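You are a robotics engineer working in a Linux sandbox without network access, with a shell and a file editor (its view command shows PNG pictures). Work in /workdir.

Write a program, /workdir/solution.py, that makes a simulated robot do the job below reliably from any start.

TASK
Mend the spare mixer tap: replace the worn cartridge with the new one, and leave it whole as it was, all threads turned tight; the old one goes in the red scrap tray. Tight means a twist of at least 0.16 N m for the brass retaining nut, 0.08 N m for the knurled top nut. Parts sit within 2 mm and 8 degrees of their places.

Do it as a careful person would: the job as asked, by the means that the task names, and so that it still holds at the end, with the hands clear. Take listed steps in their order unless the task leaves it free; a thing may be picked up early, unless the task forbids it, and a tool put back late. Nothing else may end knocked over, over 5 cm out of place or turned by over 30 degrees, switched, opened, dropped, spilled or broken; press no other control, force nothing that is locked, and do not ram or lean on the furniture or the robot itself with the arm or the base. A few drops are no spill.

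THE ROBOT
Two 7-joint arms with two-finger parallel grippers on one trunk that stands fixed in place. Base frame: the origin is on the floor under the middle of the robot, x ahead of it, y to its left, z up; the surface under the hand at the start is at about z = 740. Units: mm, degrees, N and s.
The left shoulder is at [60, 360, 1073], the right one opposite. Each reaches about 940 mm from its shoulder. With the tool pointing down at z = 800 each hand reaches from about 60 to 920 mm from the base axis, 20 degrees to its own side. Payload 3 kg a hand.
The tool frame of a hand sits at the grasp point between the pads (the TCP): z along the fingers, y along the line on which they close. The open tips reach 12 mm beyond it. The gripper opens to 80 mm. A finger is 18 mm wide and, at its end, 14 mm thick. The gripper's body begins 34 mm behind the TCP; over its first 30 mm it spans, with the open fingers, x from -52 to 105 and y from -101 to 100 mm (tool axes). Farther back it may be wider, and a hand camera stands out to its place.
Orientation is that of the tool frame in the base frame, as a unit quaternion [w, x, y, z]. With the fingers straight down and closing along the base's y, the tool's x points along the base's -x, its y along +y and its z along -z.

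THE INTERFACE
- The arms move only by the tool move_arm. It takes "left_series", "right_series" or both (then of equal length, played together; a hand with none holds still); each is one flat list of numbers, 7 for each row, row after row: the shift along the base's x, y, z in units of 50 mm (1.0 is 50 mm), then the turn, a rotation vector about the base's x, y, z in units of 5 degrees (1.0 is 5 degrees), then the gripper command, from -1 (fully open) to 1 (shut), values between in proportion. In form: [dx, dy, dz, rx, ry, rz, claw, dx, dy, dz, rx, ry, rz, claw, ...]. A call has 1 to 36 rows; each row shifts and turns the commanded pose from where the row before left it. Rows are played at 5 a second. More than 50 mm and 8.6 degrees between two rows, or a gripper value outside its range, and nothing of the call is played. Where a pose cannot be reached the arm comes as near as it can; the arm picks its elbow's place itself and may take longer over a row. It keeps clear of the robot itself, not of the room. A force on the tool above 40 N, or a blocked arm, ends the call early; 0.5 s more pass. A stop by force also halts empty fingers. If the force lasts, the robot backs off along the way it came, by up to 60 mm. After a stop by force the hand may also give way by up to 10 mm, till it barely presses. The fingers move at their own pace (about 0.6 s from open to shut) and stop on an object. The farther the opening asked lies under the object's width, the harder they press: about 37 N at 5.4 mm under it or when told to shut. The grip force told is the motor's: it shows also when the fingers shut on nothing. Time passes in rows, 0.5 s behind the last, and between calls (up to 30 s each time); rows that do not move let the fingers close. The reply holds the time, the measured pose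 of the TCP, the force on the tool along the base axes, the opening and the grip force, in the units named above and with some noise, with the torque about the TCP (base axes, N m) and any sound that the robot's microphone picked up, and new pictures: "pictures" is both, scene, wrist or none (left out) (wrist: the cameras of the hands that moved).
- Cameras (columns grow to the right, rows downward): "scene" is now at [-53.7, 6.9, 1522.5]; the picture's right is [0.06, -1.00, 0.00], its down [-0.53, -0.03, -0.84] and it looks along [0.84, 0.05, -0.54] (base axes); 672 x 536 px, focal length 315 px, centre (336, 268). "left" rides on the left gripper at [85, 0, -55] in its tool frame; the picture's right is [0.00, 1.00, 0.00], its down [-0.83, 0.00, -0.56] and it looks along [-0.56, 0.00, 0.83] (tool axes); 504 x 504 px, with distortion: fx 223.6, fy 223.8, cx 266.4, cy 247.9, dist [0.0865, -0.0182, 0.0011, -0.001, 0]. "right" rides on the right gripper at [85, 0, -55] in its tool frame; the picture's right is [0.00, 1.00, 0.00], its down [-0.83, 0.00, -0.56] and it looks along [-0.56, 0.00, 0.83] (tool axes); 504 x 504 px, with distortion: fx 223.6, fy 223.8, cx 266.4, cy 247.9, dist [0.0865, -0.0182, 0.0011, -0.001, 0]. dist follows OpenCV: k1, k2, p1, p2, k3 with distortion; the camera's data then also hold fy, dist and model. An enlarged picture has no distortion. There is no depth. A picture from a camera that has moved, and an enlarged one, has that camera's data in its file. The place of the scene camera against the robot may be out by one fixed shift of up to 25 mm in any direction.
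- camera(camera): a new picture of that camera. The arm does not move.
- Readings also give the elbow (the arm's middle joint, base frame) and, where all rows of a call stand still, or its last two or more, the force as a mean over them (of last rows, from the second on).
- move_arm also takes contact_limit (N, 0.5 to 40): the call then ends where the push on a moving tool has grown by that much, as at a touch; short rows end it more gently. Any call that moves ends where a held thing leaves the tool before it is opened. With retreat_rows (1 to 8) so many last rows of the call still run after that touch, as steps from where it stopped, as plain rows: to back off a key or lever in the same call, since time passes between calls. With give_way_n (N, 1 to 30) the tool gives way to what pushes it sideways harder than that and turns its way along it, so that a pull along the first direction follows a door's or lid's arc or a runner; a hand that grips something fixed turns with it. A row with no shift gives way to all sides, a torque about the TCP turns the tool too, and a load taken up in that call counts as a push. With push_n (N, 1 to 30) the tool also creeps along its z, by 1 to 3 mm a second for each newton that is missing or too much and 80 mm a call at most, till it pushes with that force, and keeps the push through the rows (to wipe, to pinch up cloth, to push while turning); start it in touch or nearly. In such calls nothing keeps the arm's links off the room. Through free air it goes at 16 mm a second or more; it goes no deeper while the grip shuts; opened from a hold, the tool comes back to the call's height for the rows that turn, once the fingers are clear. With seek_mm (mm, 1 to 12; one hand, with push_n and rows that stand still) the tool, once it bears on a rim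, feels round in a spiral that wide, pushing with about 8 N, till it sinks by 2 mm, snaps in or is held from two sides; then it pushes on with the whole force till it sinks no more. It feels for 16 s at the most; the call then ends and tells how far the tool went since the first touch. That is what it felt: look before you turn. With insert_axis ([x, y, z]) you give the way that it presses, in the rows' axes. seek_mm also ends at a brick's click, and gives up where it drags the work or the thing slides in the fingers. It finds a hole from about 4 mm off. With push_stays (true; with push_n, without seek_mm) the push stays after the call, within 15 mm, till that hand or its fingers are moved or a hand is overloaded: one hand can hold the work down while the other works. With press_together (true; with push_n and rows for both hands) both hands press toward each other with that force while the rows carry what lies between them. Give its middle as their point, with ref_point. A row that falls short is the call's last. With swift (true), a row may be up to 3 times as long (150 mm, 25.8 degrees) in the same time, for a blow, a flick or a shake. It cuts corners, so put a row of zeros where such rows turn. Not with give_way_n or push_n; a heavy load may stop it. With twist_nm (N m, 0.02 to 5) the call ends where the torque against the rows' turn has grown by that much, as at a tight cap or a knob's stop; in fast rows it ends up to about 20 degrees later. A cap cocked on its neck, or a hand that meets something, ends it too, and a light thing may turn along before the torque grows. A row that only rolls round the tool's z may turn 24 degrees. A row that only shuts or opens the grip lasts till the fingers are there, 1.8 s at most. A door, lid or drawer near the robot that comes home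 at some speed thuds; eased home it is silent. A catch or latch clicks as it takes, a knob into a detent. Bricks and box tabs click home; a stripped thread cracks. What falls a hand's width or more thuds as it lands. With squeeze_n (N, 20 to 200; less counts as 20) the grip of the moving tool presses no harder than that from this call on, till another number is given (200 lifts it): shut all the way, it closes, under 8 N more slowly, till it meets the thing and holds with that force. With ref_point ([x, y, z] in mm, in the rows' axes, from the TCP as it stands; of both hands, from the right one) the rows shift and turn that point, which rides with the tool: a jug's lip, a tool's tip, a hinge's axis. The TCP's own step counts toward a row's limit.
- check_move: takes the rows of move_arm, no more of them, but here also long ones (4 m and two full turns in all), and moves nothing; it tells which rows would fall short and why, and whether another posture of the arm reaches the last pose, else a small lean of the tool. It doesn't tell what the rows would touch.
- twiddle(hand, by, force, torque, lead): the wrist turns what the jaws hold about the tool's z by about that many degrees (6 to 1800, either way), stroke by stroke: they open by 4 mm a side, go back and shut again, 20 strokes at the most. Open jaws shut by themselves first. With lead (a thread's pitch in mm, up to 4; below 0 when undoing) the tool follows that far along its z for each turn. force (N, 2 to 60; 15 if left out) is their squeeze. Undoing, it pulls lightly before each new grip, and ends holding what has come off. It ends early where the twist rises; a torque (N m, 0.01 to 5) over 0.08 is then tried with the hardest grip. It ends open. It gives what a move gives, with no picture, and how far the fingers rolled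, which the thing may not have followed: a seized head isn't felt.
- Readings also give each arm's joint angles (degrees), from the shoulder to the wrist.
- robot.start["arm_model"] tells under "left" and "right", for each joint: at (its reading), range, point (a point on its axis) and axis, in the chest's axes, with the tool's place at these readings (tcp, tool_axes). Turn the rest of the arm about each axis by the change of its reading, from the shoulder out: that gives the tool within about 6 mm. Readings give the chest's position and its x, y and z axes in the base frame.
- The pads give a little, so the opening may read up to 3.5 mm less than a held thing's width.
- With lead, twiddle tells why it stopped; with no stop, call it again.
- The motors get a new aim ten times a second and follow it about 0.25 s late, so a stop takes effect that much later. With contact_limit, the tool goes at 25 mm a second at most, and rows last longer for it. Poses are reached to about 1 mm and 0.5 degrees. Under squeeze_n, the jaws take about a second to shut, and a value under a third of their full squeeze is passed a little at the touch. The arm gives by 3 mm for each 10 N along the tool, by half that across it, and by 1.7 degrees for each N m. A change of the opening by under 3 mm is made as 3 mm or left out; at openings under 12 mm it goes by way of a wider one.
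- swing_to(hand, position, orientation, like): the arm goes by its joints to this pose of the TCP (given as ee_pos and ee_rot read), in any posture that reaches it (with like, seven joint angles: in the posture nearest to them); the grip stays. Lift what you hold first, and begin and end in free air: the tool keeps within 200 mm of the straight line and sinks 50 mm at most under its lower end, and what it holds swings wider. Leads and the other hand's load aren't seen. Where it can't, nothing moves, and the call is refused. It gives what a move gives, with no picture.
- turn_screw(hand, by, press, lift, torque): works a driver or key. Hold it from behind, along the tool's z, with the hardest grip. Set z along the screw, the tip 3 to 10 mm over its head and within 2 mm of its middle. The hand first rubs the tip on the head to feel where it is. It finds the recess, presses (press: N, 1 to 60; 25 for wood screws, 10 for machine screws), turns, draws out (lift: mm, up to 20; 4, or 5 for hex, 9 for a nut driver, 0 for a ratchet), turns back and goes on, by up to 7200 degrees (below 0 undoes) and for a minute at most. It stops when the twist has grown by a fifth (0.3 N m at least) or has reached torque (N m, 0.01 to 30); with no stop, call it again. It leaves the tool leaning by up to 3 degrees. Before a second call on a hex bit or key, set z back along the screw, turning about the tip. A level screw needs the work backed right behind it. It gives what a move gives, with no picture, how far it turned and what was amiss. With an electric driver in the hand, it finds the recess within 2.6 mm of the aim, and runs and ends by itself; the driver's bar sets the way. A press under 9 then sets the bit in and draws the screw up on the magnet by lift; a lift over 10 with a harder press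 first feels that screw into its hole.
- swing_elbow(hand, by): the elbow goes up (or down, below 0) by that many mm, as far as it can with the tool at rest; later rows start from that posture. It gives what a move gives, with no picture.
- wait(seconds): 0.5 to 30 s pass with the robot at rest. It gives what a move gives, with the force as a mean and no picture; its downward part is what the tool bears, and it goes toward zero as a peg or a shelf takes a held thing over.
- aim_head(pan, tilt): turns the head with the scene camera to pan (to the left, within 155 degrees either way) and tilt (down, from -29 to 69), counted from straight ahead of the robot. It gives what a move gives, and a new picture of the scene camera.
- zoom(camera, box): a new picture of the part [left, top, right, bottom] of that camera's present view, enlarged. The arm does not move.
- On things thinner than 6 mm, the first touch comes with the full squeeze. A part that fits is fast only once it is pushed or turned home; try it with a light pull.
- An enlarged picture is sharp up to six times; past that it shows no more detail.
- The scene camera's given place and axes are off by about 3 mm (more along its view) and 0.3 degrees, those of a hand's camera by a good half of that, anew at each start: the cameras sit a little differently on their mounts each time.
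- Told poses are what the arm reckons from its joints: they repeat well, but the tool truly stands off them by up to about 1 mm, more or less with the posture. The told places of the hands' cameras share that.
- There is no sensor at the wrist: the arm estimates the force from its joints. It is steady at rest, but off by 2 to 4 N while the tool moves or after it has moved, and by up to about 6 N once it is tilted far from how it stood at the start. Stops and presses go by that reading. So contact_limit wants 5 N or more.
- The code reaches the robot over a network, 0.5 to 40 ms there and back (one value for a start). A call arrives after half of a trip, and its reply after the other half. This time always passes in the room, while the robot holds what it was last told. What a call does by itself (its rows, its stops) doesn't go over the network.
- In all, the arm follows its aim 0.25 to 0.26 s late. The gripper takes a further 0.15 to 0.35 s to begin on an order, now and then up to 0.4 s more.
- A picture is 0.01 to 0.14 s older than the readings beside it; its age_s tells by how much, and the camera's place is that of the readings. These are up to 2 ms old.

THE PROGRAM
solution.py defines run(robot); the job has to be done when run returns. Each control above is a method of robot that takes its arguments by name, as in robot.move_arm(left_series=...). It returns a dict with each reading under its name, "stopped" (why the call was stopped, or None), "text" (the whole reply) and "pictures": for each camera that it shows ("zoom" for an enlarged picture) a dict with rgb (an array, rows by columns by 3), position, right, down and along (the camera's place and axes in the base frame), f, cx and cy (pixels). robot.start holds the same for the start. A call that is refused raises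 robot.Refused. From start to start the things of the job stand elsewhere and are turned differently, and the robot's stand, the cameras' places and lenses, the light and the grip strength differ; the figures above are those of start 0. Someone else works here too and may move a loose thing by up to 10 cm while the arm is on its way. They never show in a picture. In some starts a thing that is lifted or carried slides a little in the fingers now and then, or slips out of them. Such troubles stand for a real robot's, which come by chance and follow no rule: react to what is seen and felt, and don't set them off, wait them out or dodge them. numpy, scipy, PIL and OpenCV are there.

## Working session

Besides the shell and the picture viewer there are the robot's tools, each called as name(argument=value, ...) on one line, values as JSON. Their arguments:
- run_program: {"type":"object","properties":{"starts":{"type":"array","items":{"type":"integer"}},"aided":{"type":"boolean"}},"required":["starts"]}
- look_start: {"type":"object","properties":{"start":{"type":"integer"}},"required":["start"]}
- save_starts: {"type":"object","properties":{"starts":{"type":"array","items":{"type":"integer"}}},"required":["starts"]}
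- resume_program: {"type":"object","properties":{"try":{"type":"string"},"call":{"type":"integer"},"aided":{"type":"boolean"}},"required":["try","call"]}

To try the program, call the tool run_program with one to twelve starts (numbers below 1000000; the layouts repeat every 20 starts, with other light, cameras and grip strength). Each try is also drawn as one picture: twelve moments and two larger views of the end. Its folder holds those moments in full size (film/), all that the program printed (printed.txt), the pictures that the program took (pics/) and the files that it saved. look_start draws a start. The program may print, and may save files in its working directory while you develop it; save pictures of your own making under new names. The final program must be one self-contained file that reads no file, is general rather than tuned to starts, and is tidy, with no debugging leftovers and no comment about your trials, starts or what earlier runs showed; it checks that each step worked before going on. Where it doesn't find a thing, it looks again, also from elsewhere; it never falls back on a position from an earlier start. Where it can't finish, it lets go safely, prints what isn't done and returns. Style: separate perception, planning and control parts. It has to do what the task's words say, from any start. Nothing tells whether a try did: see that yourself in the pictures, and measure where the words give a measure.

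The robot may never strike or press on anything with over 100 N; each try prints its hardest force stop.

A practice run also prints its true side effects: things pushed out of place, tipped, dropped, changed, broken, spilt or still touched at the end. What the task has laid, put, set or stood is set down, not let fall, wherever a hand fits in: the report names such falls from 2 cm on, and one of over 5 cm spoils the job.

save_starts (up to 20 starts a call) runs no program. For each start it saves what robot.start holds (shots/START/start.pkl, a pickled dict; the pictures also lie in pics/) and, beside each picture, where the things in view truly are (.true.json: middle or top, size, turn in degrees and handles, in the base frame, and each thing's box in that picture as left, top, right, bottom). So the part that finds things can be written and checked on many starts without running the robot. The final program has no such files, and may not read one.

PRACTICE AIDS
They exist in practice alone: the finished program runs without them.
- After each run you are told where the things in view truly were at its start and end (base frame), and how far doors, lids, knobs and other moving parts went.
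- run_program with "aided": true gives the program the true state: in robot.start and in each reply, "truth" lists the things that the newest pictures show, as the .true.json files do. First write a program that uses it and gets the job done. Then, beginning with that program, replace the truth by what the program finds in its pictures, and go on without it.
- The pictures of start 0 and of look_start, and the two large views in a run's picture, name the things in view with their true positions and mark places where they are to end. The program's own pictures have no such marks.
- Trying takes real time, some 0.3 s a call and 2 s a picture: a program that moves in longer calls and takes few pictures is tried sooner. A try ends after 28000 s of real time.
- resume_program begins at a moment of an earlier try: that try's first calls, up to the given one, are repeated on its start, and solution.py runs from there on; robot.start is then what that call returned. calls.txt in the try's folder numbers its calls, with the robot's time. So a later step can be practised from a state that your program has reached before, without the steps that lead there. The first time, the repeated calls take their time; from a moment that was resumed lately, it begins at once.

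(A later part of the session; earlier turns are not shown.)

```bash
cd /workdir && cat src/60_plan.py; cat src/20_shape.py
```

```text
# ======================================================================== planning: the room that things take

TABLE_GUESS, TABLE_DEPTH = 740.0, 460.0     # its height till it is measured, and how far before or behind the tap it is searched


def sheet(x, y, z, spacing=8.0):
    return np.array(list(itertools.product(steps(x, spacing), steps(y, spacing), [z])))


def tube(radius, low, high):
    return Shape(6.0).rings(*[(radius, z) for z in np.linspace(low, high, 16)]).points


def rim(x, y, z):
    return Shape(4.0).loop((x, y, z), (-x, y, z), (-x, -y, z), (x, -y, z)).points


TAP_POINTS = np.vstack([sheet(*PLATE, PLATE_TOP), tube(24, PLATE_TOP, TAP_RIM), SPOUT(tube(12, 26, 108))])
LEAFLET_POINTS = (Pose(LEAFLET * X, turn(Y, -55)) @ Pose(160 * X))(sheet(160, 200, 0, 14))


@dataclass
class Bench:
    """What is known of the things on the table. A part that is carried is in none of the tables."""
    tap: Pose = None
    tray: Pose = None
    holder: Pose = None
    fitted: dict = field(default_factory=lambda: dict(ASSEMBLED))     # part -> pose in the tap's frame
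    loose: dict = field(default_factory=dict)       # part -> pose in the base frame
    lost: dict = field(default_factory=dict)        # part -> where it was last
    strays: set = field(default_factory=set)        # loose parts that were lost and have just been found
    taken: list = field(default_factory=list)       # places where something unknown was in the way
    overviews: list = field(default_factory=list)

    @property
    def table(self):
        return self.tap.p[2] if self.tap else TABLE_GUESS

    def forget(self, part):
        for table in (self.fitted, self.loose, self.lost):
            table.pop(part, None)

    def lose(self, part, place):
        self.forget(part)
        self.lost[part] = place

    def in_tray(self, part, margin=0.0):
        room = np.add((72, 56, 50), margin)
        return part in self.loose and (np.abs(self.tray.inverse()(self.loose[part](part.centroid))) < room).all()

    def is_home(self, part):
        askew = part.period >= 180 and abs(wrap(self.fitted[part].yaw, part.period)) > 6.0
        return self.fitted[part].p[2] < part.seat + part.proud and not askew

    def is_in_the_way(self, part):
        return self.in_tray(part, 40) or level_distance(self.loose[part].p, self.tap.p) < 130

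    def points(self, without=None):
        """Points on the outside of everything that stands on the table."""
        poses = {**{part: self.tap @ pose for part, pose in self.fitted.items()}, **self.loose}
        return np.vstack([self.tap(TAP_POINTS), self.tap(LEAFLET_POINTS), self.tray(TRAY_SHAPE.points),
                          self.holder.at_height(self.table)(rim(54, 69, 18)),
                          *(pose(part.shape.points[::3]) for part, pose in poses.items() if part is not without)])

    def heights(self, points, margin):
        """For each point, the top of the highest thing within `margin` of it as seen from above."""
        def cells(places):
            return tuple(np.clip(places[:, :2] / 4 + (0, 250), 0, 499).astype(int).T)
        things, relief = self.points(), np.full((500, 500), self.table)
        np.maximum.at(relief, cells(things), things[:, 2])
        return cv2.dilate(relief, cv2.getStructuringElement(cv2.MORPH_ELLIPSE, (margin // 4 * 2 + 1,) * 2))[cells(points)]

    def expected_changes(self):
        """Sets of points on the parts where they stood at first, and where they have been put since."""
        first = [(part, self.tap @ pose) for part, pose in ASSEMBLED.items()] + [(NEW, self.holder)]
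        return [pose(part.shape.points) for part, pose in (*first, *self.loose.items())]


def hand_boxes(opening):
    """The fingers, the gripper's body, its camera and the wrist, in the tool's frame."""
    return np.array([*finger_boxes(opening), ((-24, 24), (-101, 101), (-90, -34)), ((-52, 0), (-30, 30), (-90, -45)),
                     ((0, 109), (-22, 22), (-90, -60)), ((-55, 55), (-55, 55), (-280, -90))])


@functools.cache
def hand_points(opening):
    shape = Shape(8.0)
    for box in hand_boxes(opening):
        shape.box(*box)
    return shape.points


def hull(arm):
    points = hand_points(round(arm.width))
    return np.vstack([points, arm.load_pose(arm.load.shape.points[::5])]) if arm.load else points


def has_room(tool, opening, things, floor):
    """Whether the hand can come straight along its axis to this pose. The fingertips may go down to the floor."""
    points, boxes = hand_points(opening), hand_boxes(opening)
    if (tool(points)[:, 2] < floor + np.where(points[:, 2] > 0, -1.5, 3)).any():
        return False
    low, high = boxes[..., 0] - (1.5, 2.5, np.inf), np.minimum(boxes[..., 1] + (1.5, 2.5, 2.5), (np.inf, np.inf, FINGER_TIPS - 1.5))
    local = tool.inverse()(things)[:, None]
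    return not ((local > low) & (local < high)).all(-1).any()


# ======================================================================== planning: paths and viewpoints

WRIST, REACH = -210 * Z, 797.0      # the wrist in the tool's frame, and how far it gets from the shoulder
OVER_TAP = 204.0                    # height of the TCP over the tap's foot at which every held part clears the tap
HOVER = 28.0


def bearing(arm, point):
    return float(np.degrees(np.arctan2(*(point - arm.shoulder)[1::-1])))


def heading(arm, tool):
    """The hand's yaw, counted from the middle of the wrist's range."""
    return wrap(tool.yaw - arm.wrist_range.mean())


def overreach(arm, pose):
    return max(0.0, norm(pose(WRIST) - arm.shoulder) - REACH)


def unfitness(bench, arm):
    """What speaks against an arm's working on the tap: that it does not reach it, and then how far off the spare is."""
    return max(5.0, overreach(arm, fingers_down(bench.tap(TAP_RIM * Z)))), level_distance(arm.shoulder, bench.holder.p)


def within_reach(arm, pose):
    """The pose, drawn toward the shoulder as far as need be."""
    while overreach(arm, pose):
        pose = pose.shifted(10 * unit((arm.shoulder - pose.p) * [1, 1, 0]))
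    return pose


def line(start, end, step, turn_step=8.0):
    twist = twist_between(start, end)
    count = int(np.ceil(max(norm(twist[:3]) / step, norm(twist[3:]) / turn_step) - 1e-3))
    return [moved(start, twist * (k + 1) / count) for k in range(count)]


def way_out(bench, arm, pose):
    """A leaning hand's pose, drawn back till nothing stands over it. A load is kept low meanwhile."""
    if pose.tilt > 170:
        return pose
    back = unit(-pose.R[:, 2] * (1, 1, 0.25 if arm.load else 1))
    points = pose(hull(arm)) + np.outer(np.arange(0, 130, 10), back)[:, None]
    covered = (points[..., 2] < bench.heights(np.vstack(points), 4).reshape(len(points), -1)).any(1)
    return pose.shifted(10 * np.argmin([*covered[:-1], False]) * back)


def plan_route(bench, arm, goal):
    """Corners of a path that goes out, up, over everything, and down. On a long way it allows for a part
    that stands where none is known, and a wide turn goes by way of straight ahead."""
    start, end = way_out(bench, arm, arm.aim), way_out(bench, arm, goal)
    corners, swing = [start, end], heading(arm, end) - heading(arm, start)
    if abs(swing) > 150:
        corners.insert(1, fingers_down((start.p + end.p) / 2, start.yaw + swing / 2))
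    way = [start] + [pose for a, b in zip(corners, corners[1:]) for pose in line(a, b, 15)]
    points = np.vstack([pose.at_height(0)(hull(arm)) for pose in way])
    floor = np.maximum(bench.heights(points, 16), bench.table + NEW.height * (level_distance(start.p, end.p) > 60))
    height = 10 + (floor - points[:, 2]).max()
    return [start, *(corner.at_height(max(height, corner.p[2])) for corner in corners), end, goal]


def rest_pose(arm, *busy):
    """Where an idle hand waits; that is farther out while the other one is busy nearby."""
    pose = fingers_down([420, arm.sign * 420, 1090])
    return pose.shifted([-80, arm.sign * 280, 0]) if any(level_distance(pose.p, place) < 280 for place in busy) else pose


def survey_poses(arm):
    return [fingers_down([x, arm.sign * y, z], pitch=pitch) for x, y, z, pitch in
            ((660, 250, 1120, 10), (600, 420, 1100, 15), (700, 180, 1150, 25), (560, 250, 1100, 0))]


def lookout_poses(bench, arm):
    """Poses from which an arm sees its side of the tap and of the table before it."""
    return [within_reach(arm, bench.tap @ fingers_down([x, arm.sign * y, 380], pitch=pitch))
            for x, y, pitch in ((-260, 170, -25), (-120, 200, -10))]


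def close_viewpoints(bench, place, variant):
    """Two poses from which a place is seen from either side, and from above if it is behind the tap."""
    x, y, z = bench.tap.inverse()(place)
    over = np.array([min(x + np.clip(x + 30, 0, 80), LEAFLET), y, max(OVER_TAP + 10, z + 100)])
    return [bench.tap @ fingers_down(over + side * (60 * Y + 20 * (-1) ** variant * X)) for side in (1, -1)]


def places_to_search(bench, sightings, last):
    """Where a lost part may lie: where the pictures have changed most, and then where they show little."""
    places, sightings = [], [s for s in sightings if abs(bench.tap.inverse()(s[1])[0]) < TABLE_DEPTH]
    while sightings and len(places) < 4:
        groups = [[s for s in sightings if level_distance(s[1], place) < 45] for _, place in sightings]
        weights, members = zip(*max(groups, key=lambda group: sum(weight ** 2 for weight, _ in group)))
        places.append(np.average(members, 0, np.square(weights)))
        sightings = [s for s in sightings if not any(s[1] is member for member in members)]
    hidden = [last, bench.holder.p, *(pose.p for pose in bench.loose.values()), *bench.tap(45 * np.array([X, -X, Y, -Y]))]
    hidden = [np.r_[place[:2], bench.table + 35] for place in hidden] + [bench.tap((TAP_RIM + 15) * Z)]
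    return places + sorted(hidden, key=lambda place: level_distance(place, last))[:5]


# ======================================================================== planning: grips and resting places

STEEPEST = 55.0      # the hand's greatest pitch when it puts something down


@dataclass
class Grip:
    """A tool pose for taking a part that stands at `target`, and the jaws' opening on the way there."""
    part: Part
    target: Pose
    tool: Pose
    opening: float

    def standoff(self, gap):
        """The tool pose straight behind the grip from which the fingertips are `gap` short of the part."""
        points = self.tool.inverse()(self.target(self.part.shape.points))
        return self.tool @ Pose((points[np.abs(points[:, 0]) < 30, 2].min() - FINGER_TIPS - gap) * Z)


def grip_on(part, target, spin=0.0, lean=0.0, depth=None, slack=20.0, by_body=False):
    """A grip across the part's waist, or a cartridge's body, which lies `depth` beyond the TCP.
    Without these figures it is the working grip."""
    waist, width = CARTRIDGE_BODY if by_body else (part.waist, part.width)
    depth = part.grip - part.waist if depth is None else depth
    return Grip(part, target, target @ fingers_down(waist * Z, spin, lean) @ Pose(-depth * Z), width + slack)


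def grip_angles(load_pose):
    """The spin and the lean of the grip in which a part is held."""
    return load_pose.inverse().yaw, float(np.degrees(np.arctan2(-load_pose.R[0, 2], -load_pose.R[2, 2])))


def rest_pitch(part, lean):
    """The hand's pitch at which a part held at this lean stands upright, or else lies on its side or its head."""
    if part in CARTRIDGES:
        return lean - 90 * np.sign(lean) * (abs(lean) > (45 if part is WORN else STEEPEST + 10))
    return wrap(lean, 180) if abs(lean) > 100 else lean


def stagger(part):
    """The angle between the closing lines of two hands that hold a part from either end."""
    return min(90.0, 2 * np.degrees(np.arctan2(18, part.width)) + 24)


def fitting_yaw(arm, spin):
    """The hand's yaw against the tap's at which its load, held with this spin, goes on."""
    return wrap(spin + 20 * arm.sign, arm.load.period) - 20 * arm.sign if arm.load.period else 0.0


def has_working_grip(arm):
    part, (spin, lean) = arm.load, grip_angles(arm.load_pose)
    across, _, along = arm.load_pose(part.grip * Z)
    return (arm.load_seen and abs(arm.width - part.width) < 2.5 and abs(lean) < 7 and abs(across) < 4 and -2.5 < along < 4
            and arm.sign * fitting_yaw(arm, spin) <= 70)


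def can_hand_over(arm):
    spin, lean = grip_angles(arm.load_pose)
    return arm.load_seen and abs(lean) > 160 and (arm.load is not LEVER or abs(wrap(spin + stagger(LEVER) / 2, 180)) < 10)


def grip_cost(bench, part, spin, lean):
    """How ill a grip suits; infinite if it cannot work."""
    target, inverted = bench.loose[part], abs(lean) > 100
    tool = target @ fingers_down(0 * Z, spin, lean)
    if tool.tilt < 105 or abs(tool.R[2, 1]) > 0.5 or (part is LEVER and abs(wrap(spin, 180)) > 36):
        return np.inf
    misfit = wrap(spin + inverted * (part is LEVER) * stagger(part) / 2, part.flats)
    awkward = min(30, abs(wrap(spin + 180 * inverted, part.period)) / 2) if part.period else 0
    return (abs(rest_pitch(part, lean)) + 120 * (part is not WORN and rest_pitch(part, lean) != lean)
            + 0.3 * max(0, wrap(lean, 180) - 35) + (180 - tool.tilt) ** 2 / 70 + 200 * abs(tool.R[2, 1])
            + 300 * abs(misfit) / part.flats + awkward + 0.1 * abs(wrap(tool.yaw - bench.tap.yaw)))


def grip_variants(part, lean):
    """The extra cost of each way to grip at this lean, with its depth, its slack, and whether it is by the body."""
    holds = [False] * (part not in CARTRIDGES or abs(lean) <= 100) + [True] * (part in CARTRIDGES and abs(lean) >= 70)
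    for shallow, depth in enumerate((4, 7, 10) if lean else (None,)):
        for (tight, slack), by_body in itertools.product(enumerate((20, 10)), holds):
            yield 12 * shallow + 30 * tight + 60 * by_body, depth, slack, by_body


def plan_grips(bench, arms, part):
    """Arms, preferred in the given order, with unlike grips on a loose part that there is room for; the best first."""
    target, offered = bench.loose[part], []
    things = np.vstack([bench.points(without=part), target(part.shape.points[::3])])
    floor = min(bench.table + TRAY_FLOOR * bench.in_tray(part), target(part.shape.points)[:, 2].min())
    ways = [(grip_cost(bench, part, *angles), *angles) for angles in itertools.product(range(-180, 180, 5), repeat=2)]
    options = sorted((cost + 40 * rank + extra, rank, spin, lean, *variant) for cost, spin, lean in ways if cost < np.inf
                     for rank in range(len(arms)) for extra, *variant in grip_variants(part, lean))
    for _, rank, *figures in options:
        arm, grip = arms[rank], grip_on(part, target, *figures)
        if (abs(heading(arm, grip.tool) - bearing(arm, target.p)) < 138 and not overreach(arm, grip.tool)
                and all(other is not arm or norm(rotvec(tool.R @ grip.tool.R.T)) > 18 for other, tool in offered)
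                and has_room(grip.tool, grip.opening, things, floor)):
            offered.append((arm, grip.tool))
            yield arm, grip


def plan_rest(bench, arm, place):
    """Tool poses that put the load down at a place, as squarely as the hand's bulk and the arm's reach allow."""
    part, held = arm.load, arm.load_pose
    wanted = np.clip(rest_pitch(part, grip_angles(held)[1]), -STEEPEST, STEEPEST)
    if abs(wanted) < 20:
        yaws = [bench.tap.yaw, bearing(arm, place)]
    else:
        inward = -90 * arm.sign * np.sign(wanted)
        yaws = [inward, inward / 2, bearing(arm, place), -inward]
    things, stretching = bench.points(), np.arange(4, ROCKS_BACK * (part in CARTRIDGES), 4)
    for pitch, yaw in itertools.product([*np.linspace(wanted, 0, 12), *stretching], yaws):
        tool = fingers_down(0 * Z, yaw, pitch)
        tool = tool.shifted(place - np.r_[tool(held(part.middle))[:2], tool(held(part.shape.points))[:, 2].min()])
        if not overreach(arm, tool) and (not pitch or has_room(tool.shifted(2 * Z), round(arm.width), things, place[2])):
            yield tool


def settled(part, pose, floor):
    """How a part comes to rest once it is let go."""
    rocks_back = part in CARTRIDGES and pose.tilt < ROCKS_BACK
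    return upright(pose.p, pose.yaw).at_height(floor) if rocks_back else squared(part, pose)


def plan_fitting(bench, arm):
    """The held part's pose on the tap, and the tool pose for that. At full stretch the hand does not lean back."""
    part, held, (spin, lean) = arm.load, arm.load_pose, grip_angles(arm.load_pose)
    spindle = wrap(bench.fitted[NEW].yaw, 90) if part is LEVER else 0.0
    seat = upright(part.seat * Z, fitting_yaw(arm, spin) - spin + spindle / 2)
    tool = bench.tap @ seat @ held.inverse()
    if overreach(arm, tool) and tool.R[0, 2] < 0:
        tool = fingers_down(bench.tap(seat.p) - fingers_down(0 * Z, tool.yaw)(held.p), tool.yaw)
    return seat, tool


def plan_handover(bench, giver):
    """Where two hands meet face to face, so that a part that is held by its foot is taken by its top.
    That is low over the table and far from its edge, in case the part should fall."""
    meeting = Pose(bench.tap([-215, 0, 160]) * (1, 0.5, 1), turn(X, 90 * giver.sign) @ turn(Y, 180))
    taking = grip_on(giver.load, giver.load_pose, grip_angles(giver.load_pose)[0] + stagger(giver.load)).tool
    offers = [meeting @ upright(0 * Z, half_turn) @ taking.inverse() for half_turn in (0, 180)]
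    return max(offers, key=lambda offer: offer.R[2, 0]), meeting


def free_spot(bench, arms, room):
    """A bare place in front of the tap that these arms reach, with `room` round it and nothing under the way there."""
    reference = bench.tap(-170 * X)
    overviews = [view for view in bench.overviews if view.shows(reference)]
    things = KDTree(np.vstack([bench.points(), *bench.taken, *bench.lost.values()])[:, :2])
    underway = KDTree([bench.tap(-100 * X)[:2], *(pose.p[:2] for pose in bench.loose.values())])

    def cost(spot):
        crowding = room - things.query(spot[:2])[0]
        passing = 50 - underway.query(np.linspace(bench.tap.p, spot, 30)[:, :2])[0].min()
        stretch = max(level_distance(arm.shoulder, spot) for arm in arms)
        return (level_distance(spot, bench.tap.p) + 0.3 * stretch + 10 * max(0, stretch - REACH + 60)
                + 20 * max(0, crowding) + 3 * max(0, passing)
                + 1500 * min([clutter(view, spot, reference) for view in overviews], default=0))
    return min((bench.tap([x, y, 0]) for x in range(-200, -320, -30) for y in steps(330, 15)), key=cost)


def parking_place(bench, arm, *others):
    """Where the load is put down for the time being. The new cartridge, which tips easily, is stood in its tray."""
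    home, arms, lean = bench.holder.p, [arm, *others], grip_angles(arm.load_pose)[1]
    if (arm.load is NEW and rest_pitch(NEW, lean) == lean
            and all(level_distance(each.shoulder, home) < REACH + 30 for each in arms)
            and all(level_distance(place, home) > 30 for place in bench.taken)):
        return home
    return free_spot(bench, arms, 125 if abs(lean) > 20 else 82)


def scrap_place(bench, arm):
    """The place in the tray that is nearest to the arm and has room for its load, standing or lying."""
    leeway = [38, 22, 0] if abs(grip_angles(arm.load_pose)[1]) < 20 else [20, 5, 0]
    return bench.tray(np.sign(bench.tray.inverse()(arm.shoulder)) * leeway + TRAY_FLOOR * Z)


def reaches_tray(bench, arm):
    place = scrap_place(bench, arm)
    return not overreach(arm, fingers_down(place + WORN.grip * Z, bearing(arm, place), ROCKS_BACK - 4))


def split_turn(total, longest):
    """Wrist strokes that add up to `total`, each a multiple of 60 degrees so that flats are met again."""
    sixths = int(np.ceil(total / 60))
    return [60 * len(share) for share in np.array_split(range(sixths), int(np.ceil(sixths / (longest // 60))))]


# ======================================================================== perception: shapes

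SKIN = 0.12          # solids are thinned by this much, so that they do not hide their own edges


def clip_rays(points, rays, normals, offsets):
    """The stretch of each ray, between 0 and 1, that lies behind all of the planes."""
    rate = rays @ normals.T + 1e-12
    crossing = (np.subtract(offsets, SKIN) - points @ normals.T) / rate
    return np.where(rate < 0, crossing, 0).max(1, initial=0), np.where(rate > 0, crossing, 1).min(1, initial=1)


class Shape:
    """The edges of a thing in its own frame, and the solids that can hide them."""

    def __init__(self, spacing=1.5):
        self.spacing = spacing
        self.points, self.tangents = np.zeros((0, 3)), np.zeros((0, 3))
        self.horizons, self.solids = [], []

    def _add(self, points, tangents):
        self.points = np.vstack([self.points, points])
        self.tangents = np.vstack([self.tangents, tangents])
        return self

    def _segment(self, a, b):
        a, b = np.array(a, float), np.array(b, float)
        count = max(1, round(norm(b - a) / self.spacing))
        return a + (b - a) * (np.arange(count)[:, None] + 0.5) / count, np.tile(unit(b - a), (count, 1))

    def line(self, *corners):
        for a, b in zip(corners, corners[1:]):
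            self._add(*self._segment(a, b))
        return self

    def loop(self, *corners):
        return self.line(*corners, corners[0])

    def rings(self, *radii_and_heights, from_below=False):
        for radius, z in radii_and_heights:
            a = np.linspace(0, 2 * np.pi, max(16, round(2 * np.pi * radius / self.spacing)), endpoint=False)
            ring = np.c_[radius * np.cos(a), radius * np.sin(a), 0 * a + z], np.c_[-np.sin(a), np.cos(a), 0 * a]
            if from_below:
                self.horizons.append(lambda eye, ring=ring: [ring] if eye[2] < 0 else [])
            else:
                self._add(*ring)
        return self

    def lathe(self, *profile, bore=0.0):
        """A solid of revolution, from (radius, height) pairs in rising order."""
        radii, heights = np.array(profile, float).T

        def cuts(points, rays):
            enter, leave = clip_rays(points, rays, np.array([-Z, Z]), [-heights[0], heights[-1]])
            level = np.maximum((rays[:, :2] ** 2).sum(1), 1e-9)
            nearest = -(points[:, :2] * rays[:, :2]).sum(1) / level
            half = np.sqrt(np.maximum(0, nearest ** 2 + ((radii.max() - SKIN) ** 2 - (points[:, :2] ** 2).sum(1)) / level))
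            enter, leave = np.maximum(enter, nearest - half), np.minimum(leave, nearest + half)
            on_the_way = points + rays * np.linspace(enter, leave, 7)[..., None]
            r = np.hypot(on_the_way[..., 0], on_the_way[..., 1])
            inside = (r < np.interp(on_the_way[..., 2], heights, radii) - 0.9 * SKIN) & (r >= (bore and bore + SKIN))
            return (enter < leave) & inside.any(0)
        self.solids.append(cuts)
        return self

    def cylinder(self, radius, low, high, bore=0.0):
        def horizon(eye):
            spread = np.arccos(min(1.0, radius / max(norm(eye[:2]), 1e-6)))
            for a in np.arctan2(eye[1], eye[0]) + np.array([spread, -spread]) if spread else ():
                yield self._segment(*[(radius * np.cos(a), radius * np.sin(a), z) for z in (low, high)])
        self.horizons.append(horizon)
        return self.lathe((radius, low), (radius, high), bore=bore)

    def shoulder(self, radius, top, rounding, bore=0.0):
        """The rounded upper end of a cylinder."""
        centres = Shape(self.spacing).rings((radius - rounding, top - rounding))
        outward = unit(centres.points * [1, 1, 0])

        def horizon(eye):
            out, up = ((eye - centres.points) * outward).sum(1), eye[2] - centres.points[:, 2]
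            for sign in (1, -1):
                slope = np.arctan2(up, out) + sign * np.arccos(np.minimum(1, rounding / np.hypot(out, up)))
                points = centres.points + rounding * (outward * np.cos(slope)[:, None] + np.outer(np.sin(slope), Z))
                on_it = (slope > 0) & (slope < np.pi / 2)
                yield points[on_it], centres.tangents[on_it]
        self.horizons.append(horizon)
        return self.lathe(*[(radius - rounding * (1 - np.cos(a)), top - rounding * (1 - np.sin(a)))
                            for a in np.linspace(0, np.pi / 2, 7)], bore=bore)

    def prism(self, corners, low, high, bore=0.0, edges=True):
        """A convex upright prism; the corners run anticlockwise."""
        corners = np.array(corners, float)
        outward = np.cross(np.c_[unit(np.roll(corners, -1, 0) - corners), np.zeros(len(corners))], Z)
        normals, offsets = np.vstack([outward, -Z, Z]), np.r_[(outward[:, :2] * corners).sum(1), -low, high]

        def cuts(points, rays):
            enter, leave = clip_rays(points, rays, normals, offsets)
            ends = points + rays * np.array([enter, leave])[..., None]
            return (enter < leave) & (np.hypot(ends[..., 0], ends[..., 1]) >= (bore and bore + SKIN)).any(0)
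        self.solids.append(cuts)
        if edges:
            for z in (low, high):
                self.loop(*[(x, y, z) for x, y in corners])
            for x, y in corners:
                self.line((x, y, low), (x, y, high))
        return self

    def box(self, xs, ys, zs, edges=True):
        return self.prism([(xs[0], ys[0]), (xs[1], ys[0]), (xs[1], ys[1]), (xs[0], ys[1])], *zs, edges=edges)

    def join(self, other, pose=Pose(), edges=True):
        back = pose.inverse()
        self.solids += [lambda points, rays, cuts=cuts: cuts(back(points), rays @ pose.R) for cuts in other.solids]
        if edges:
            self._add(pose(other.points), other.tangents @ pose.R.T)
            self.horizons += [lambda eye, horizon=horizon: [(pose(p), t @ pose.R.T) for p, t in horizon(back(eye))]
                              for horizon in other.horizons]
        return self

    def hides(self, points, eye):
        """Which of the points have one of the solids between them and the eye."""
        hidden = np.zeros(len(points), bool)
        for cuts in self.solids:
            hidden[~hidden] = cuts(points[~hidden], eye - points[~hidden])
        return hidden

    def seen_from(self, eye, stride=1):
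        """Points and tangents of the edges and outlines that the thing does not hide itself."""
        pieces = [(self.points, self.tangents)] + [piece for horizon in self.horizons for piece in horizon(eye)]
        points, tangents = (np.vstack(column) for column in zip(*pieces))
        chosen = np.arange(0, len(points), stride)
        chosen = chosen[~self.hides(points[chosen], eye)]
        return points[chosen], tangents[chosen]
```

```bash
cd /workdir && sed -n 186,284p runs/068_start342/log.txt | cut -c1-230; cat dev/wrap.py
```

```text
  158 move l n13 {'contact_limit': 15} t 289.2 [824.2 401.4 818. ] yaw 9.2 tilt 0.1 q7 5.6 F [-0.3, -3.4, -1.2] Tz -0.11 w 24.8 g 42.8 
  159 move l n13  t 292.4 [809.7 134.2 939.2] yaw -2.3 tilt 0.0 q7 15.4 F [-0.5, -0.9, -2.7] Tz -0.06 w 24.8 g 42.6 
  160 wait l n0  t 293.4 [809.6 134.  939.5] yaw -2.3 tilt 0.1 q7 15.3 F [-1.5, -0.6, -3.4] Tz -0.06 w 24.8 g 42.7 
    #161 measure_stand<find_tap score 0.83 [810.52 133.86 735.34] yaw -2.1 tilt 0.0 (1 guesses 0.1s)
    #162 held_pose<check_load score 0.76 [810.6  133.77 884.16] yaw -1.6 tilt 0.6 (1 guesses 0.1s)
   = held new cartridge [-1.   -0.08 55.34] [-0.12 -0.53  0.65]
  163 move l n1  t 294.4 [809.6 134.1 940.1] yaw -2.7 tilt 0.5 q7 14.8 F [-1.0, -1.4, -2.6] Tz -0.08 w 24.8 g 43.1 
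  164 wait l n0  t 295.5 [809.7 134.  939.9] yaw -2.7 tilt 0.5 q7 14.8 F [-0.8, -1.6, -2.6] Tz -0.09 w 24.8 g 42.8 
  165 move l n11 {'contact_limit': 12} t 298.2 [810.2 133.9 908.9] yaw -2.7 tilt 0.5 q7 14.8 F [0.8, -2.2, -0.4] Tz 0.02 w 24.8 g 42.6 
  166 move l n1 {'contact_limit': 20} t 299.0 [809.3 134.2 906.4] yaw -2.7 tilt 0.5 q7 14.9 F [0.5, -2.5, -0.3] Tz -0.01 w 24.8 g 42.5 
  167 move l n1 {'contact_limit': 20} t 299.7 [809.3 134.  904. ] yaw -2.7 tilt 0.5 q7 14.9 F [1.4, -3.3, -0.6] Tz 0.01 w 24.8 g 43.3 
  168 move l n1 {'contact_limit': 20} t 300.5 [809.4 133.8 902.8] yaw -2.7 tilt 0.5 q7 14.9 F [0.0, -2.8, 1.4] Tz -0.01 w 24.8 g 43.1 
  169 move l n1 {'contact_limit': 20} t 301.2 [809.8 133.9 902.2] yaw -2.7 tilt 0.4 q7 14.9 F [0.0, -2.3, 4.7] Tz -0.05 w 24.8 g 42.8 
  170 move l n1 {'contact_limit': 20} t 302.0 [809.4 133.8 900.6] yaw -2.9 tilt 0.4 q7 14.9 F [0.6, -3.0, 5.1] Tz -0.01 w 24.8 g 43.1 
  171 move l n1 {'contact_limit': 20} t 302.7 [809.1 134.2 898.1] yaw -2.9 tilt 0.4 q7 14.8 F [0.7, -2.5, 5.1] Tz 0.02 w 24.8 g 43.7 
  172 move l n1 {'contact_limit': 20} t 303.5 [809.5 134.1 896. ] yaw -2.7 tilt 0.4 q7 14.9 F [-1.0, -1.0, 6.4] Tz 0.03 w 24.8 g 43.4 
  173 move l n1 {'contact_limit': 20} t 304.2 [809.4 133.8 894.2] yaw -2.7 tilt 0.3 q7 14.9 F [0.1, -0.6, 6.9] Tz 0.02 w 24.8 g 42.8 
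  174 move l n1 {'contact_limit': 20} t 305.0 [809.6 134.1 892.2] yaw -2.7 tilt 0.3 q7 14.8 F [-0.3, -1.2, 6.9] Tz 0.08 w 24.8 g 43.1 
  175 move l n1 {'contact_limit': 20} t 305.7 [809.3 133.8 889.4] yaw -2.7 tilt 0.3 q7 14.9 F [-0.5, -1.3, 6.2] Tz 0.1 w 24.8 g 43.0 
  176 move l n1 {'contact_limit': 20} t 306.5 [809.6 134.2 886.4] yaw -2.7 tilt 0.3 q7 14.9 F [1.0, -2.0, 5.4] Tz 0.13 w 24.8 g 43.1 
  177 move l n1 {'contact_limit': 20} t 307.2 [809.5 134.  884.3] yaw -2.7 tilt 0.3 q7 14.9 F [0.2, -2.4, 6.0] Tz 0.13 w 24.8 g 43.6 
  178 move l n1 {'contact_limit': 20} t 308.0 [809.8 134.  882.1] yaw -2.7 tilt 0.3 q7 14.9 F [-2.2, -2.9, 7.2] Tz 0.17 w 24.8 g 42.7 
  179 move l n1 {'contact_limit': 20} t 308.7 [809.  134.1 878.7] yaw -2.7 tilt 0.2 q7 14.9 F [1.2, -3.9, 6.2] Tz 0.21 w 24.8 g 42.6 
  180 move l n1 {'contact_limit': 20} t 309.4 [809.2 134.1 878.4] yaw -2.7 tilt 0.2 q7 14.9 F [-1.3, -2.8, 9.4] Tz 0.2 w 24.8 g 43.5 
  181 move l n1 {'contact_limit': 20} t 310.3 [809.3 133.8 877.4] yaw -2.7 tilt 0.2 q7 15.0 F [1.7, -4.5, 10.3] Tz 0.26 w 24.8 g 43.8 
  182 move l n1 {'contact_limit': 20} t 311.0 [809.3 133.8 877.4] yaw -2.7 tilt 0.1 q7 15.0 F [-0.6, -3.9, 14.7] Tz 0.18 w 24.8 g 42.9 
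  183 move l n1 {'contact_limit': 20} t 311.8 [809.3 133.8 877.4] yaw -2.7 tilt 0.1 q7 15.0 F [-2.1, -3.4, 17.8] Tz 0.17 w 24.8 g 42.6 
  184 move l n30 {'contact_limit': 20} t 318.3 [809.3 134.2 876.7] yaw -3.6 tilt 0.2 q7 14.2 F [3.4, -1.4, 9.7] Tz -0.23 w 24.6 g 43.5 
  185 move l n1 {'contact_limit': 20} t 319.1 [809.4 134.2 876.7] yaw -3.4 tilt 0.2 q7 14.4 F [0.8, 0.1, 15.8] Tz -0.16 w 24.6 g 43.2 
  186 move l n1 {'contact_limit': 20} t 319.8 [809.5 134.2 876.7] yaw -3.0 tilt 0.3 q7 14.7 F [2.5, 0.3, 18.6] Tz -0.07 w 24.6 g 42.9 
  187 move l n4 {'contact_limit': 40} t 321.7 [810.8 134.1 884.2] yaw -3.1 tilt 0.4 q7 14.6 F [-4.9, -1.8, -11.6] Tz -0.23 w 24.6 g 43.2 
   = put [0.83 0.02 6.71]
  188 move l n6  t 324.3 [810.7 134.1 884.2] yaw -3.1 tilt 0.4 q7 14.6 F [-1.0, -1.8, -3.1] Tz -0.2 w 27.5 g 0.0 
  189 move l n5  t 326.2 [812.6 133.6 952.4] yaw -3.1 tilt 0.3 q7 14.5 F [0.4, -2.2, -1.8] Tz -0.07 w 43.5 g 0.1 
  190 move l n2  t 327.6 [812.7 133.6 952.1] yaw -2.6 tilt 0.6 q7 15.1 F [2.3, -3.9, -0.5] Tz -0.07 w 65.5 g 0.0 
  191 wait l n0  t 328.6 [812.6 133.6 952.3] yaw -2.6 tilt 0.6 q7 15.1 F [2.4, -3.7, -0.3] Tz -0.08 w 65.5 g 0.2 
    #192 measure_stand<find_tap score 0.62 [810.43 134.08 735.78] yaw -2.2 tilt 0.0 (1 guesses 0.1s)
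    #192 measure_stand<find_tap score 0.62 [810.43 134.09 735.74] yaw -2.2 tilt 0.0 (5 guesses 0.2s)
    #193 measure_neck<inspect score 0.51 [810.57 133.97 735.87] yaw -2.2 tilt 0.0 (1 guesses 0.1s)
    #193 fit_part<<genexpr> score 0.83 [811.07 133.96 830.6 ] yaw 1.4 tilt 0.0 (1 guesses 0.1s)
   = seat new cartridge [-0.26 -0.01 94.77] yaw 3.6 tilt 1.3 tap [810.45 134.09 735.68] yaw -2.2 tilt 0.0
! install new cartridge the new cartridge is not home
> free_hands 
  194 move l n1  t 330.2 [812.6 133.6 952.3] yaw -2.6 tilt 0.6 q7 15.1 F [2.6, -3.8, -0.3] Tz -0.07 w 79.6 g 0.2 
  195 move r n1  t 332.1 [ 420.4 -418.5 1089.4] yaw -0.1 tilt 0.1 q7 -5.1 F [1.1, 0.2, 0.1] Tz -0.01 w 80.0 g 0.1 
> install new cartridge
> take_off new cartridge
  196 move l n2  t 333.5 [810.7 133.7 940.1] yaw -2.1 tilt 0.2 q7 15.5 F [1.4, -1.2, -2.0] Tz -0.02 w 65.5 g 0.0 
  197 wait l n0  t 334.5 [810.6 133.8 939.6] yaw -2.1 tilt 0.2 q7 15.5 F [1.6, -1.1, -2.2] Tz -0.02 w 65.5 g 0.1 
    #198 measure_stand<find_tap score 0.83 [810.37 134.12 735.51] yaw -2.1 tilt 0.0 (1 guesses 0.1s)
    #199 measure_neck<inspect score 0.87 [810.36 134.08 735.52] yaw -2.1 tilt 0.0 (1 guesses 0.1s)
    #199 fit_part<<genexpr> score 0.90 [810.02 134.1  830.28] yaw 1.5 tilt 1.3 (1 guesses 0.1s)
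   = seat new cartridge [-0.38  0.   94.71] yaw 3.6 tilt 1.3 tap [810.39 134.09 735.58] yaw -2.1 tilt 0.0
  200 move l n2  t 336.4 [812.8 133.8 932.6] yaw 1.6 tilt 1.1 q7 18.8 F [-2.3, -0.4, -0.2] Tz 0.07 w 44.5 g 0.0 
  201 wait l n0  t 337.4 [812.9 134.  932.1] yaw 1.5 tilt 1.1 q7 18.7 F [-2.1, -0.7, -0.3] Tz 0.08 w 44.5 g 0.0 
  202 move l n12 {'contact_limit': 10} t 340.4 [811.3 133.8 885.2] yaw 1.5 tilt 1.1 q7 18.7 F [1.3, -1.9, 0.7] Tz -0.06 w 44.5 g 0.1 
  203 move l n1 {'squeeze_n': 200} t 341.5 [811.3 133.9 885. ] yaw 1.5 tilt 1.1 q7 18.7 F [1.5, -1.8, 0.4] Tz -0.06 w 24.8 g 43.0 
  204 move l n21 {'contact_limit': 21} t 346.3 [810.9 134.3 939.2] yaw 1.5 tilt 1.1 q7 18.7 F [0.7, -1.7, -2.7] Tz -0.12 w 24.8 g 43.5 
  205 move l n1  t 347.0 [810.5 134.3 938.8] yaw -1.9 tilt 0.2 q7 15.6 F [0.3, -2.2, -2.3] Tz -0.08 w 24.8 g 42.8 
  206 wait l n0  t 348.1 [810.5 134.4 939.3] yaw -1.9 tilt 0.2 q7 15.6 F [0.5, -2.1, -1.2] Tz -0.09 w 24.8 g 43.5 
    #207 measure_stand<find_tap score 0.83 [810.38 134.11 735.63] yaw -2.2 tilt 0.0 (1 guesses 0.1s)
    #208 held_pose<check_load score 0.77 [810.84 134.36 883.94] yaw -2.9 tilt 0.1 (1 guesses 0.1s)
   = held new cartridge [-0.45  0.09 55.36] [ 0.19 -0.01 -1.  ]
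  209 move l n1  t 349.1 [809.4 134.6 939.1] yaw -0.9 tilt 0.2 q7 16.5 F [0.6, -2.5, 0.2] Tz -0.07 w 24.8 g 43.5 
  210 wait l n0  t 350.2 [809.4 134.7 939.1] yaw -1.0 tilt 0.2 q7 16.5 F [0.5, -2.3, 0.0] Tz -0.07 w 24.8 g 43.6 
  211 move l n10 {'contact_limit': 12} t 352.7 [810.1 134.7 909.3] yaw -1.0 tilt 0.2 q7 16.5 F [-1.8, -1.5, -3.5] Tz 0.06 w 24.8 g 43.2 
  212 move l n1 {'contact_limit': 20} t 353.5 [809.9 134.4 907.1] yaw -1.0 tilt 0.2 q7 16.5 F [-0.8, -1.4, -2.4] Tz 0.06 w 24.8 g 42.7 
  213 move l n1 {'contact_limit': 20} t 354.2 [810.2 134.4 904. ] yaw -1.0 tilt 0.2 q7 16.5 F [-0.1, -3.1, -1.6] Tz 0.04 w 24.8 g 43.2 
  214 move l n1 {'contact_limit': 20} t 355.0 [810.1 134.7 902.9] yaw -1.0 tilt 0.2 q7 16.5 F [-0.8, -3.2, 1.0] Tz 0.07 w 24.8 g 43.6 
  215 move l n1 {'contact_limit': 20} t 355.7 [809.9 134.7 902.8] yaw -1.0 tilt 0.3 q7 16.5 F [0.8, -3.3, 4.1] Tz 0.08 w 24.8 g 43.5 
  216 move l n1 {'contact_limit': 20} t 356.5 [809.4 134.5 900.6] yaw -1.0 tilt 0.2 q7 16.6 F [0.8, -3.8, 5.2] Tz 0.09 w 24.8 g 43.1 
  217 move l n1 {'contact_limit': 20} t 357.2 [809.2 134.4 897.4] yaw -1.0 tilt 0.3 q7 16.6 F [1.9, -2.8, 5.0] Tz 0.14 w 24.8 g 43.0 
  218 move l n1 {'contact_limit': 20} t 358.0 [809.5 134.3 896.9] yaw -1.0 tilt 0.1 q7 16.6 F [-1.6, -2.1, 6.4] Tz 0.13 w 24.8 g 43.1 
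  219 move l n1 {'contact_limit': 20} t 358.7 [809.2 134.2 894.2] yaw -1.0 tilt 0.3 q7 16.6 F [0.2, -1.9, 5.6] Tz 0.14 w 24.8 g 43.1 
  220 move l n1 {'contact_limit': 20} t 359.5 [809.4 134.1 892.2] yaw -1.0 tilt 0.3 q7 16.6 F [0.9, -2.8, 6.8] Tz 0.11 w 24.8 g 42.9 
  221 move l n1 {'contact_limit': 20} t 360.2 [809.1 133.9 890.1] yaw -1.0 tilt 0.3 q7 16.6 F [-0.7, -2.6, 7.5] Tz 0.1 w 24.8 g 43.0 
  222 move l n1 {'contact_limit': 20} t 361.0 [809.2 134.  886.9] yaw -1.0 tilt 0.3 q7 16.6 F [0.4, -2.2, 7.9] Tz 0.09 w 24.8 g 42.9 
  223 move l n1 {'contact_limit': 20} t 361.7 [809.2 134.  884.7] yaw -1.0 tilt 0.3 q7 16.6 F [0.8, -1.3, 7.1] Tz 0.08 w 24.8 g 43.0 
  224 move l n1 {'contact_limit': 20} t 362.4 [809.2 134.  881.6] yaw -1.0 tilt 0.3 q7 16.6 F [1.2, -1.8, 7.0] Tz 0.08 w 24.8 g 43.1 
  225 move l n1 {'contact_limit': 20} t 363.2 [809.1 134.1 879.5] yaw -1.0 tilt 0.3 q7 16.5 F [0.0, -3.8, 7.9] Tz 0.11 w 24.8 g 42.8 
  226 move l n1 {'contact_limit': 20} t 363.9 [809.6 133.8 878. ] yaw -1.0 tilt 0.4 q7 16.6 F [0.5, -2.9, 8.0] Tz 0.17 w 24.8 g 42.8 
  227 move l n1 {'contact_limit': 20} t 364.7 [809.5 133.8 877.6] yaw -1.0 tilt 0.4 q7 16.6 F [-2.2, -3.9, 12.4] Tz 0.17 w 24.8 g 42.7 
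  228 move l n1 {'contact_limit': 20} t 365.4 [809.4 133.8 877.6] yaw -1.0 tilt 0.5 q7 16.6 F [0.3, -4.5, 14.5] Tz 0.16 w 24.8 g 42.8 
  229 move l n1 {'contact_limit': 20} t 366.2 [809.4 133.8 877.6] yaw -1.0 tilt 0.5 q7 16.6 F [-1.4, -3.9, 19.5] Tz 0.13 w 24.8 g 43.5 
  230 move l n30 {'contact_limit': 20} t 372.7 [809.  134.2 876.7] yaw -1.4 tilt 0.4 q7 16.2 F [-1.0, -1.9, 11.2] Tz -0.17 w 24.6 g 43.1 
  231 move l n1 {'contact_limit': 20} t 373.5 [809.  134.2 876.7] yaw -1.3 tilt 0.5 q7 16.3 F [-4.1, -1.2, 15.7] Tz -0.2 w 24.6 g 42.7 
  232 move l n1 {'contact_limit': 20} t 374.2 [809.  134.2 876.7] yaw -1.3 tilt 0.5 q7 16.3 F [0.7, -2.7, 17.9] Tz -0.24 w 24.6 g 43.3 
  233 move l n4 {'contact_limit': 40} t 375.6 [809.2 134.1 876.8] yaw -1.1 tilt 0.1 q7 16.3 F [-3.0, -1.2, 0.6] Tz -0.1 w 24.8 g 42.6 
   = put [-0.75 -0.09 -0.65]
  234 move l n6  t 377.7 [809.2 134.2 876.8] yaw -1.1 tilt 0.1 q7 16.3 F [0.7, -2.4, -1.3] Tz 0.08 w 27.5 g 0.2 
  235 move l n5  t 379.7 [810.2 134.4 939.6] yaw -0.7 tilt 0.2 q7 16.7 F [0.1, -2.4, -1.1] Tz -0.06 w 43.7 g 0.0 
  236 move l n2  t 381.0 [810.1 134.3 939.7] yaw -2.1 tilt 0.3 q7 15.4 F [-0.6, -2.6, -2.0] Tz -0.05 w 65.5 g 0.1 
  237 wait l n0  t 382.1 [810.1 134.3 939.6] yaw -2.1 tilt 0.3 q7 15.4 F [-0.7, -2.8, -1.9] Tz -0.05 w 65.5 g 0.0 
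    #238 measure_stand<find_tap score 0.78 [810.78 134.19 735.55] yaw -2.1 tilt 0.0 (1 guesses 0.1s)
    #239 measure_neck<inspect score 0.81 [810.44 134.14 736.03] yaw -2.1 tilt 0.0 (1 guesses 0.1s)
    #239 fit_part<<genexpr> score 0.85 [810.33 134.24 822.6 ] yaw 1.5 tilt 0.0 (1 guesses 0.1s)
   = seat new cartridge [-0.14  0.11 86.8 ] yaw 3.6 tilt 0.0 tap [810.46 134.13 735.8 ] yaw -2.1 tilt 0.0
> install brass nut
> pick_up brass nut 

# ---- development wrapper
import pickle, time, traceback, os
np.set_printoptions(precision=2, suppress=True, linewidth=200)
_LOG=None; _REPLAY=None; _HOOK=None
def L(*a):
    print(*a,file=_LOG); _LOG.flush()
def PS(p): return 'None' if p is None else f'{p.p} yaw {p.yaw:.1f} tilt {min(p.tilt,180-p.tilt):.1f}'
class _Robot:
    def __init__(s,r):
        s.r=r; s.Refused=r.Refused; s.n=0; s.tape=[]; s.old=[]; s.start=r.start
        if _REPLAY:
            d,n=_REPLAY; T=pickle.load(open(f'/workdir/runs/{d}/tape.pkl','rb')); s.start=T[0]; s.old=T[1:n+1]
        s.tape.append(s.start)
    def __getattr__(s,name):
        def f(**k):
            if s.old:
                nm,kk,r=s.old.pop(0); assert nm==name,(s.n,nm,name)
                if name=='zoom':
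                    z=dict(r['pictures']['zoom']); z['rgb']=cv2.imdecode(z['rgb'],1); r=dict(r,pictures={'zoom':z})
            else: r=getattr(s.r,name)(**k)
            s.n+=1
            if name=='zoom':
                z=dict(r['pictures']['zoom']); z['rgb']=cv2.imencode('.png',np.asarray(z['rgb'],np.uint8))[1]; s.tape.append((name,k,dict(r,pictures={'zoom':z})))
                View.count=s.n; View.truth=r.get('truth')
                return r
            s.tape.append((name,k,r))
            if name in('check_move','camera'):
                if 'every row' not in r['text']: L(' ',s.n,name,r['text'][:200])
                return r
            sides=[x for x in('left','right') if x+'_series' in k or k.get('hand')==x] or s.sides; s.sides=sides
            for h in sides:
                q=Pose(r[h+'_ee_pos'],Rotation.from_quat(np.roll(r[h+'_ee_rot'],-1)).as_matrix())
                extra=[l[:110] for l in r['text'].split('\n') if not l.startswith(('left_','right_','clock','chest','head pan','left joints','right joints','stops so'))]
                L(f'  {s.n} {name[:4]} {h[0]} n{len(k.get(h+"_series",[]))//7}',{a:b for a,b in k.items() if 'series' not in a and a!='seconds'} or '','t',r['clock'],PS(q),'q7',r[h+'_joint angles'][-1],'F',r[h+'_ft_force'],'Tz',r[h+'_torque'][2],'w',r[h+'_width'],'g',r[h+'_grip_force'],extra or '')
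            return r
        return f
_vi=View.__init__
def _init(s,*a):
    _vi(s,*a); s.n=View.count
View.__init__=_init
_k=[0]
def _draw(view,shape,pose,text):
    im=view.rgb.copy(); p,t=view.outline(shape,pose)
    if len(p):
        P=pose(p); uv=view.project(P); d,w=view.nearest_edges(uv,view.normals(P,t@pose.R.T),2)
        for (u,v),ww in zip(uv,w): cv2.circle(im,(int(round(u)),int(round(v))),1,(0,255,0) if ww>.3 else (255,0,0),-1)
    cv2.putText(im,text,(4,498),0,.5,(0,255,255),1); _k[0]+=1
    cv2.imwrite(f'o{view.n:03d}_{_k[0]:03d}.jpg',im[...,::-1])
_search=search
def search(views,shape,guesses,*a,**k):
    import sys
    t=time.process_time(); f=_search(views,shape,guesses,*a,**k); who=sys._getframe(1).f_code.co_name+'<'+sys._getframe(2).f_code.co_name
    L(f'    #{views[0].n} {who} score {f.score:.2f}',PS(f.pose),f'({len(guesses)} guesses {time.process_time()-t:.1f}s)')
    _draw(views[0],shape,f.pose,f'{who} {f.score:.2f}'); return f
def _trace(cls,name):
    fn=getattr(cls,name)
    def g(s,*a,**k):
        tag=name+' '+' '.join(getattr(x,'name',getattr(x,'side',getattr(x,'__name__',''))) for x in a)
        if name not in('check_load','find_tap','inspect','measure','fetch','park','choose_grip','choose_rest','take','examine'): L('>',tag)
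        if _HOOK: _HOOK(s,name,a)
        try: r=fn(s,*a,**k)
        except Trouble as e: 
            if not hasattr(e,'told'): e.told=1; L('!',tag,e)
            raise
        if name=='check_load': L('   = held',a[0].load.name,a[0].load_pose.p,rotvec(turn(Y,180)@a[0].load_pose.R))
        if name=='inspect' and a[0] in s.bench.fitted: L('   = seat',a[0].name,PS(s.bench.fitted[a[0]]),'tap',PS(s.bench.tap))
        if name=='choose_grip': L('   = grip',r[0].side,PS(r[1].tool),'spin, lean',np.round(grip_angles(r[1].tool.inverse()@r[1].target)),'open',r[1].opening)
        if name=='examine': L('   = examined',a[1],round(r.score,2),PS(r.pose),round(r.pose.tilt))
        return r
    g.__name__=name; setattr(cls,name,g)
for _n,_f in list(vars(Job).items()):
    if callable(_f) and _n not in('__init__','travel','run','other','attempt','rest','get_ready','can_travel','close_view','look_out','nearest'): _trace(Job,_n)
_put=put_on
def put_on(arm,goal):
    try: _put(arm,goal)
    finally: L('   = put',arm.pose.p-goal.p)
_run=run
def run(robot):
    global _LOG
    _LOG=open('log.txt','w'); r=_Robot(robot)
    try: _run(r)
    except Exception: e=traceback.format_exc(); L(e); print(e[-300:])
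    finally: pickle.dump(r.tape,open('tape.pkl','wb'))
```

```bash
cd /workdir && ls runs/068_start342 | grep -v jpg | head; grep -n 'contact_limit' runs/068_start342/calls.txt | head -3 | cut -c1-300; awk 'NR>=183 && NR<=192' runs/068_start342/calls.txt | cut -c1-400; grep -h '= put' runs/06[2-8]*/log.txt | awk '{gsub(/[\[\]]/,""); print $5}' | sort -n | uniq -c | tail -40 | tr '\n' ' '
```

```text
log.txt
pics
printed.txt
solution.py
      1 2.82       1 2.84       1 2.86       1 2.88       1 2.93       1 2.95       2 2.98       1 3.08       1 3.29       1 3.32       1 4.21       1 4.23       1 4.27       1 4.3       2 4.41       1 4.43       1 4.46       3 4.47       1 4.49       2 4.51       1 4.52       1 4.55       2 4.58       1 4.59       1 4.62       2 4.63       1 4.65       1 4.66       1 4.68       1 4.69       1 4.7       1 4.73       1 4.74       1 4.75       1 4.77       1 4.78       2 4.95       1 4.97       1 5.03       1 6.71 grep: runs/068_start342/calls.txt: No such file or directory
awk: fatal: cannot open file `runs/068_start342/calls.txt' for reading: No such file or directory
```

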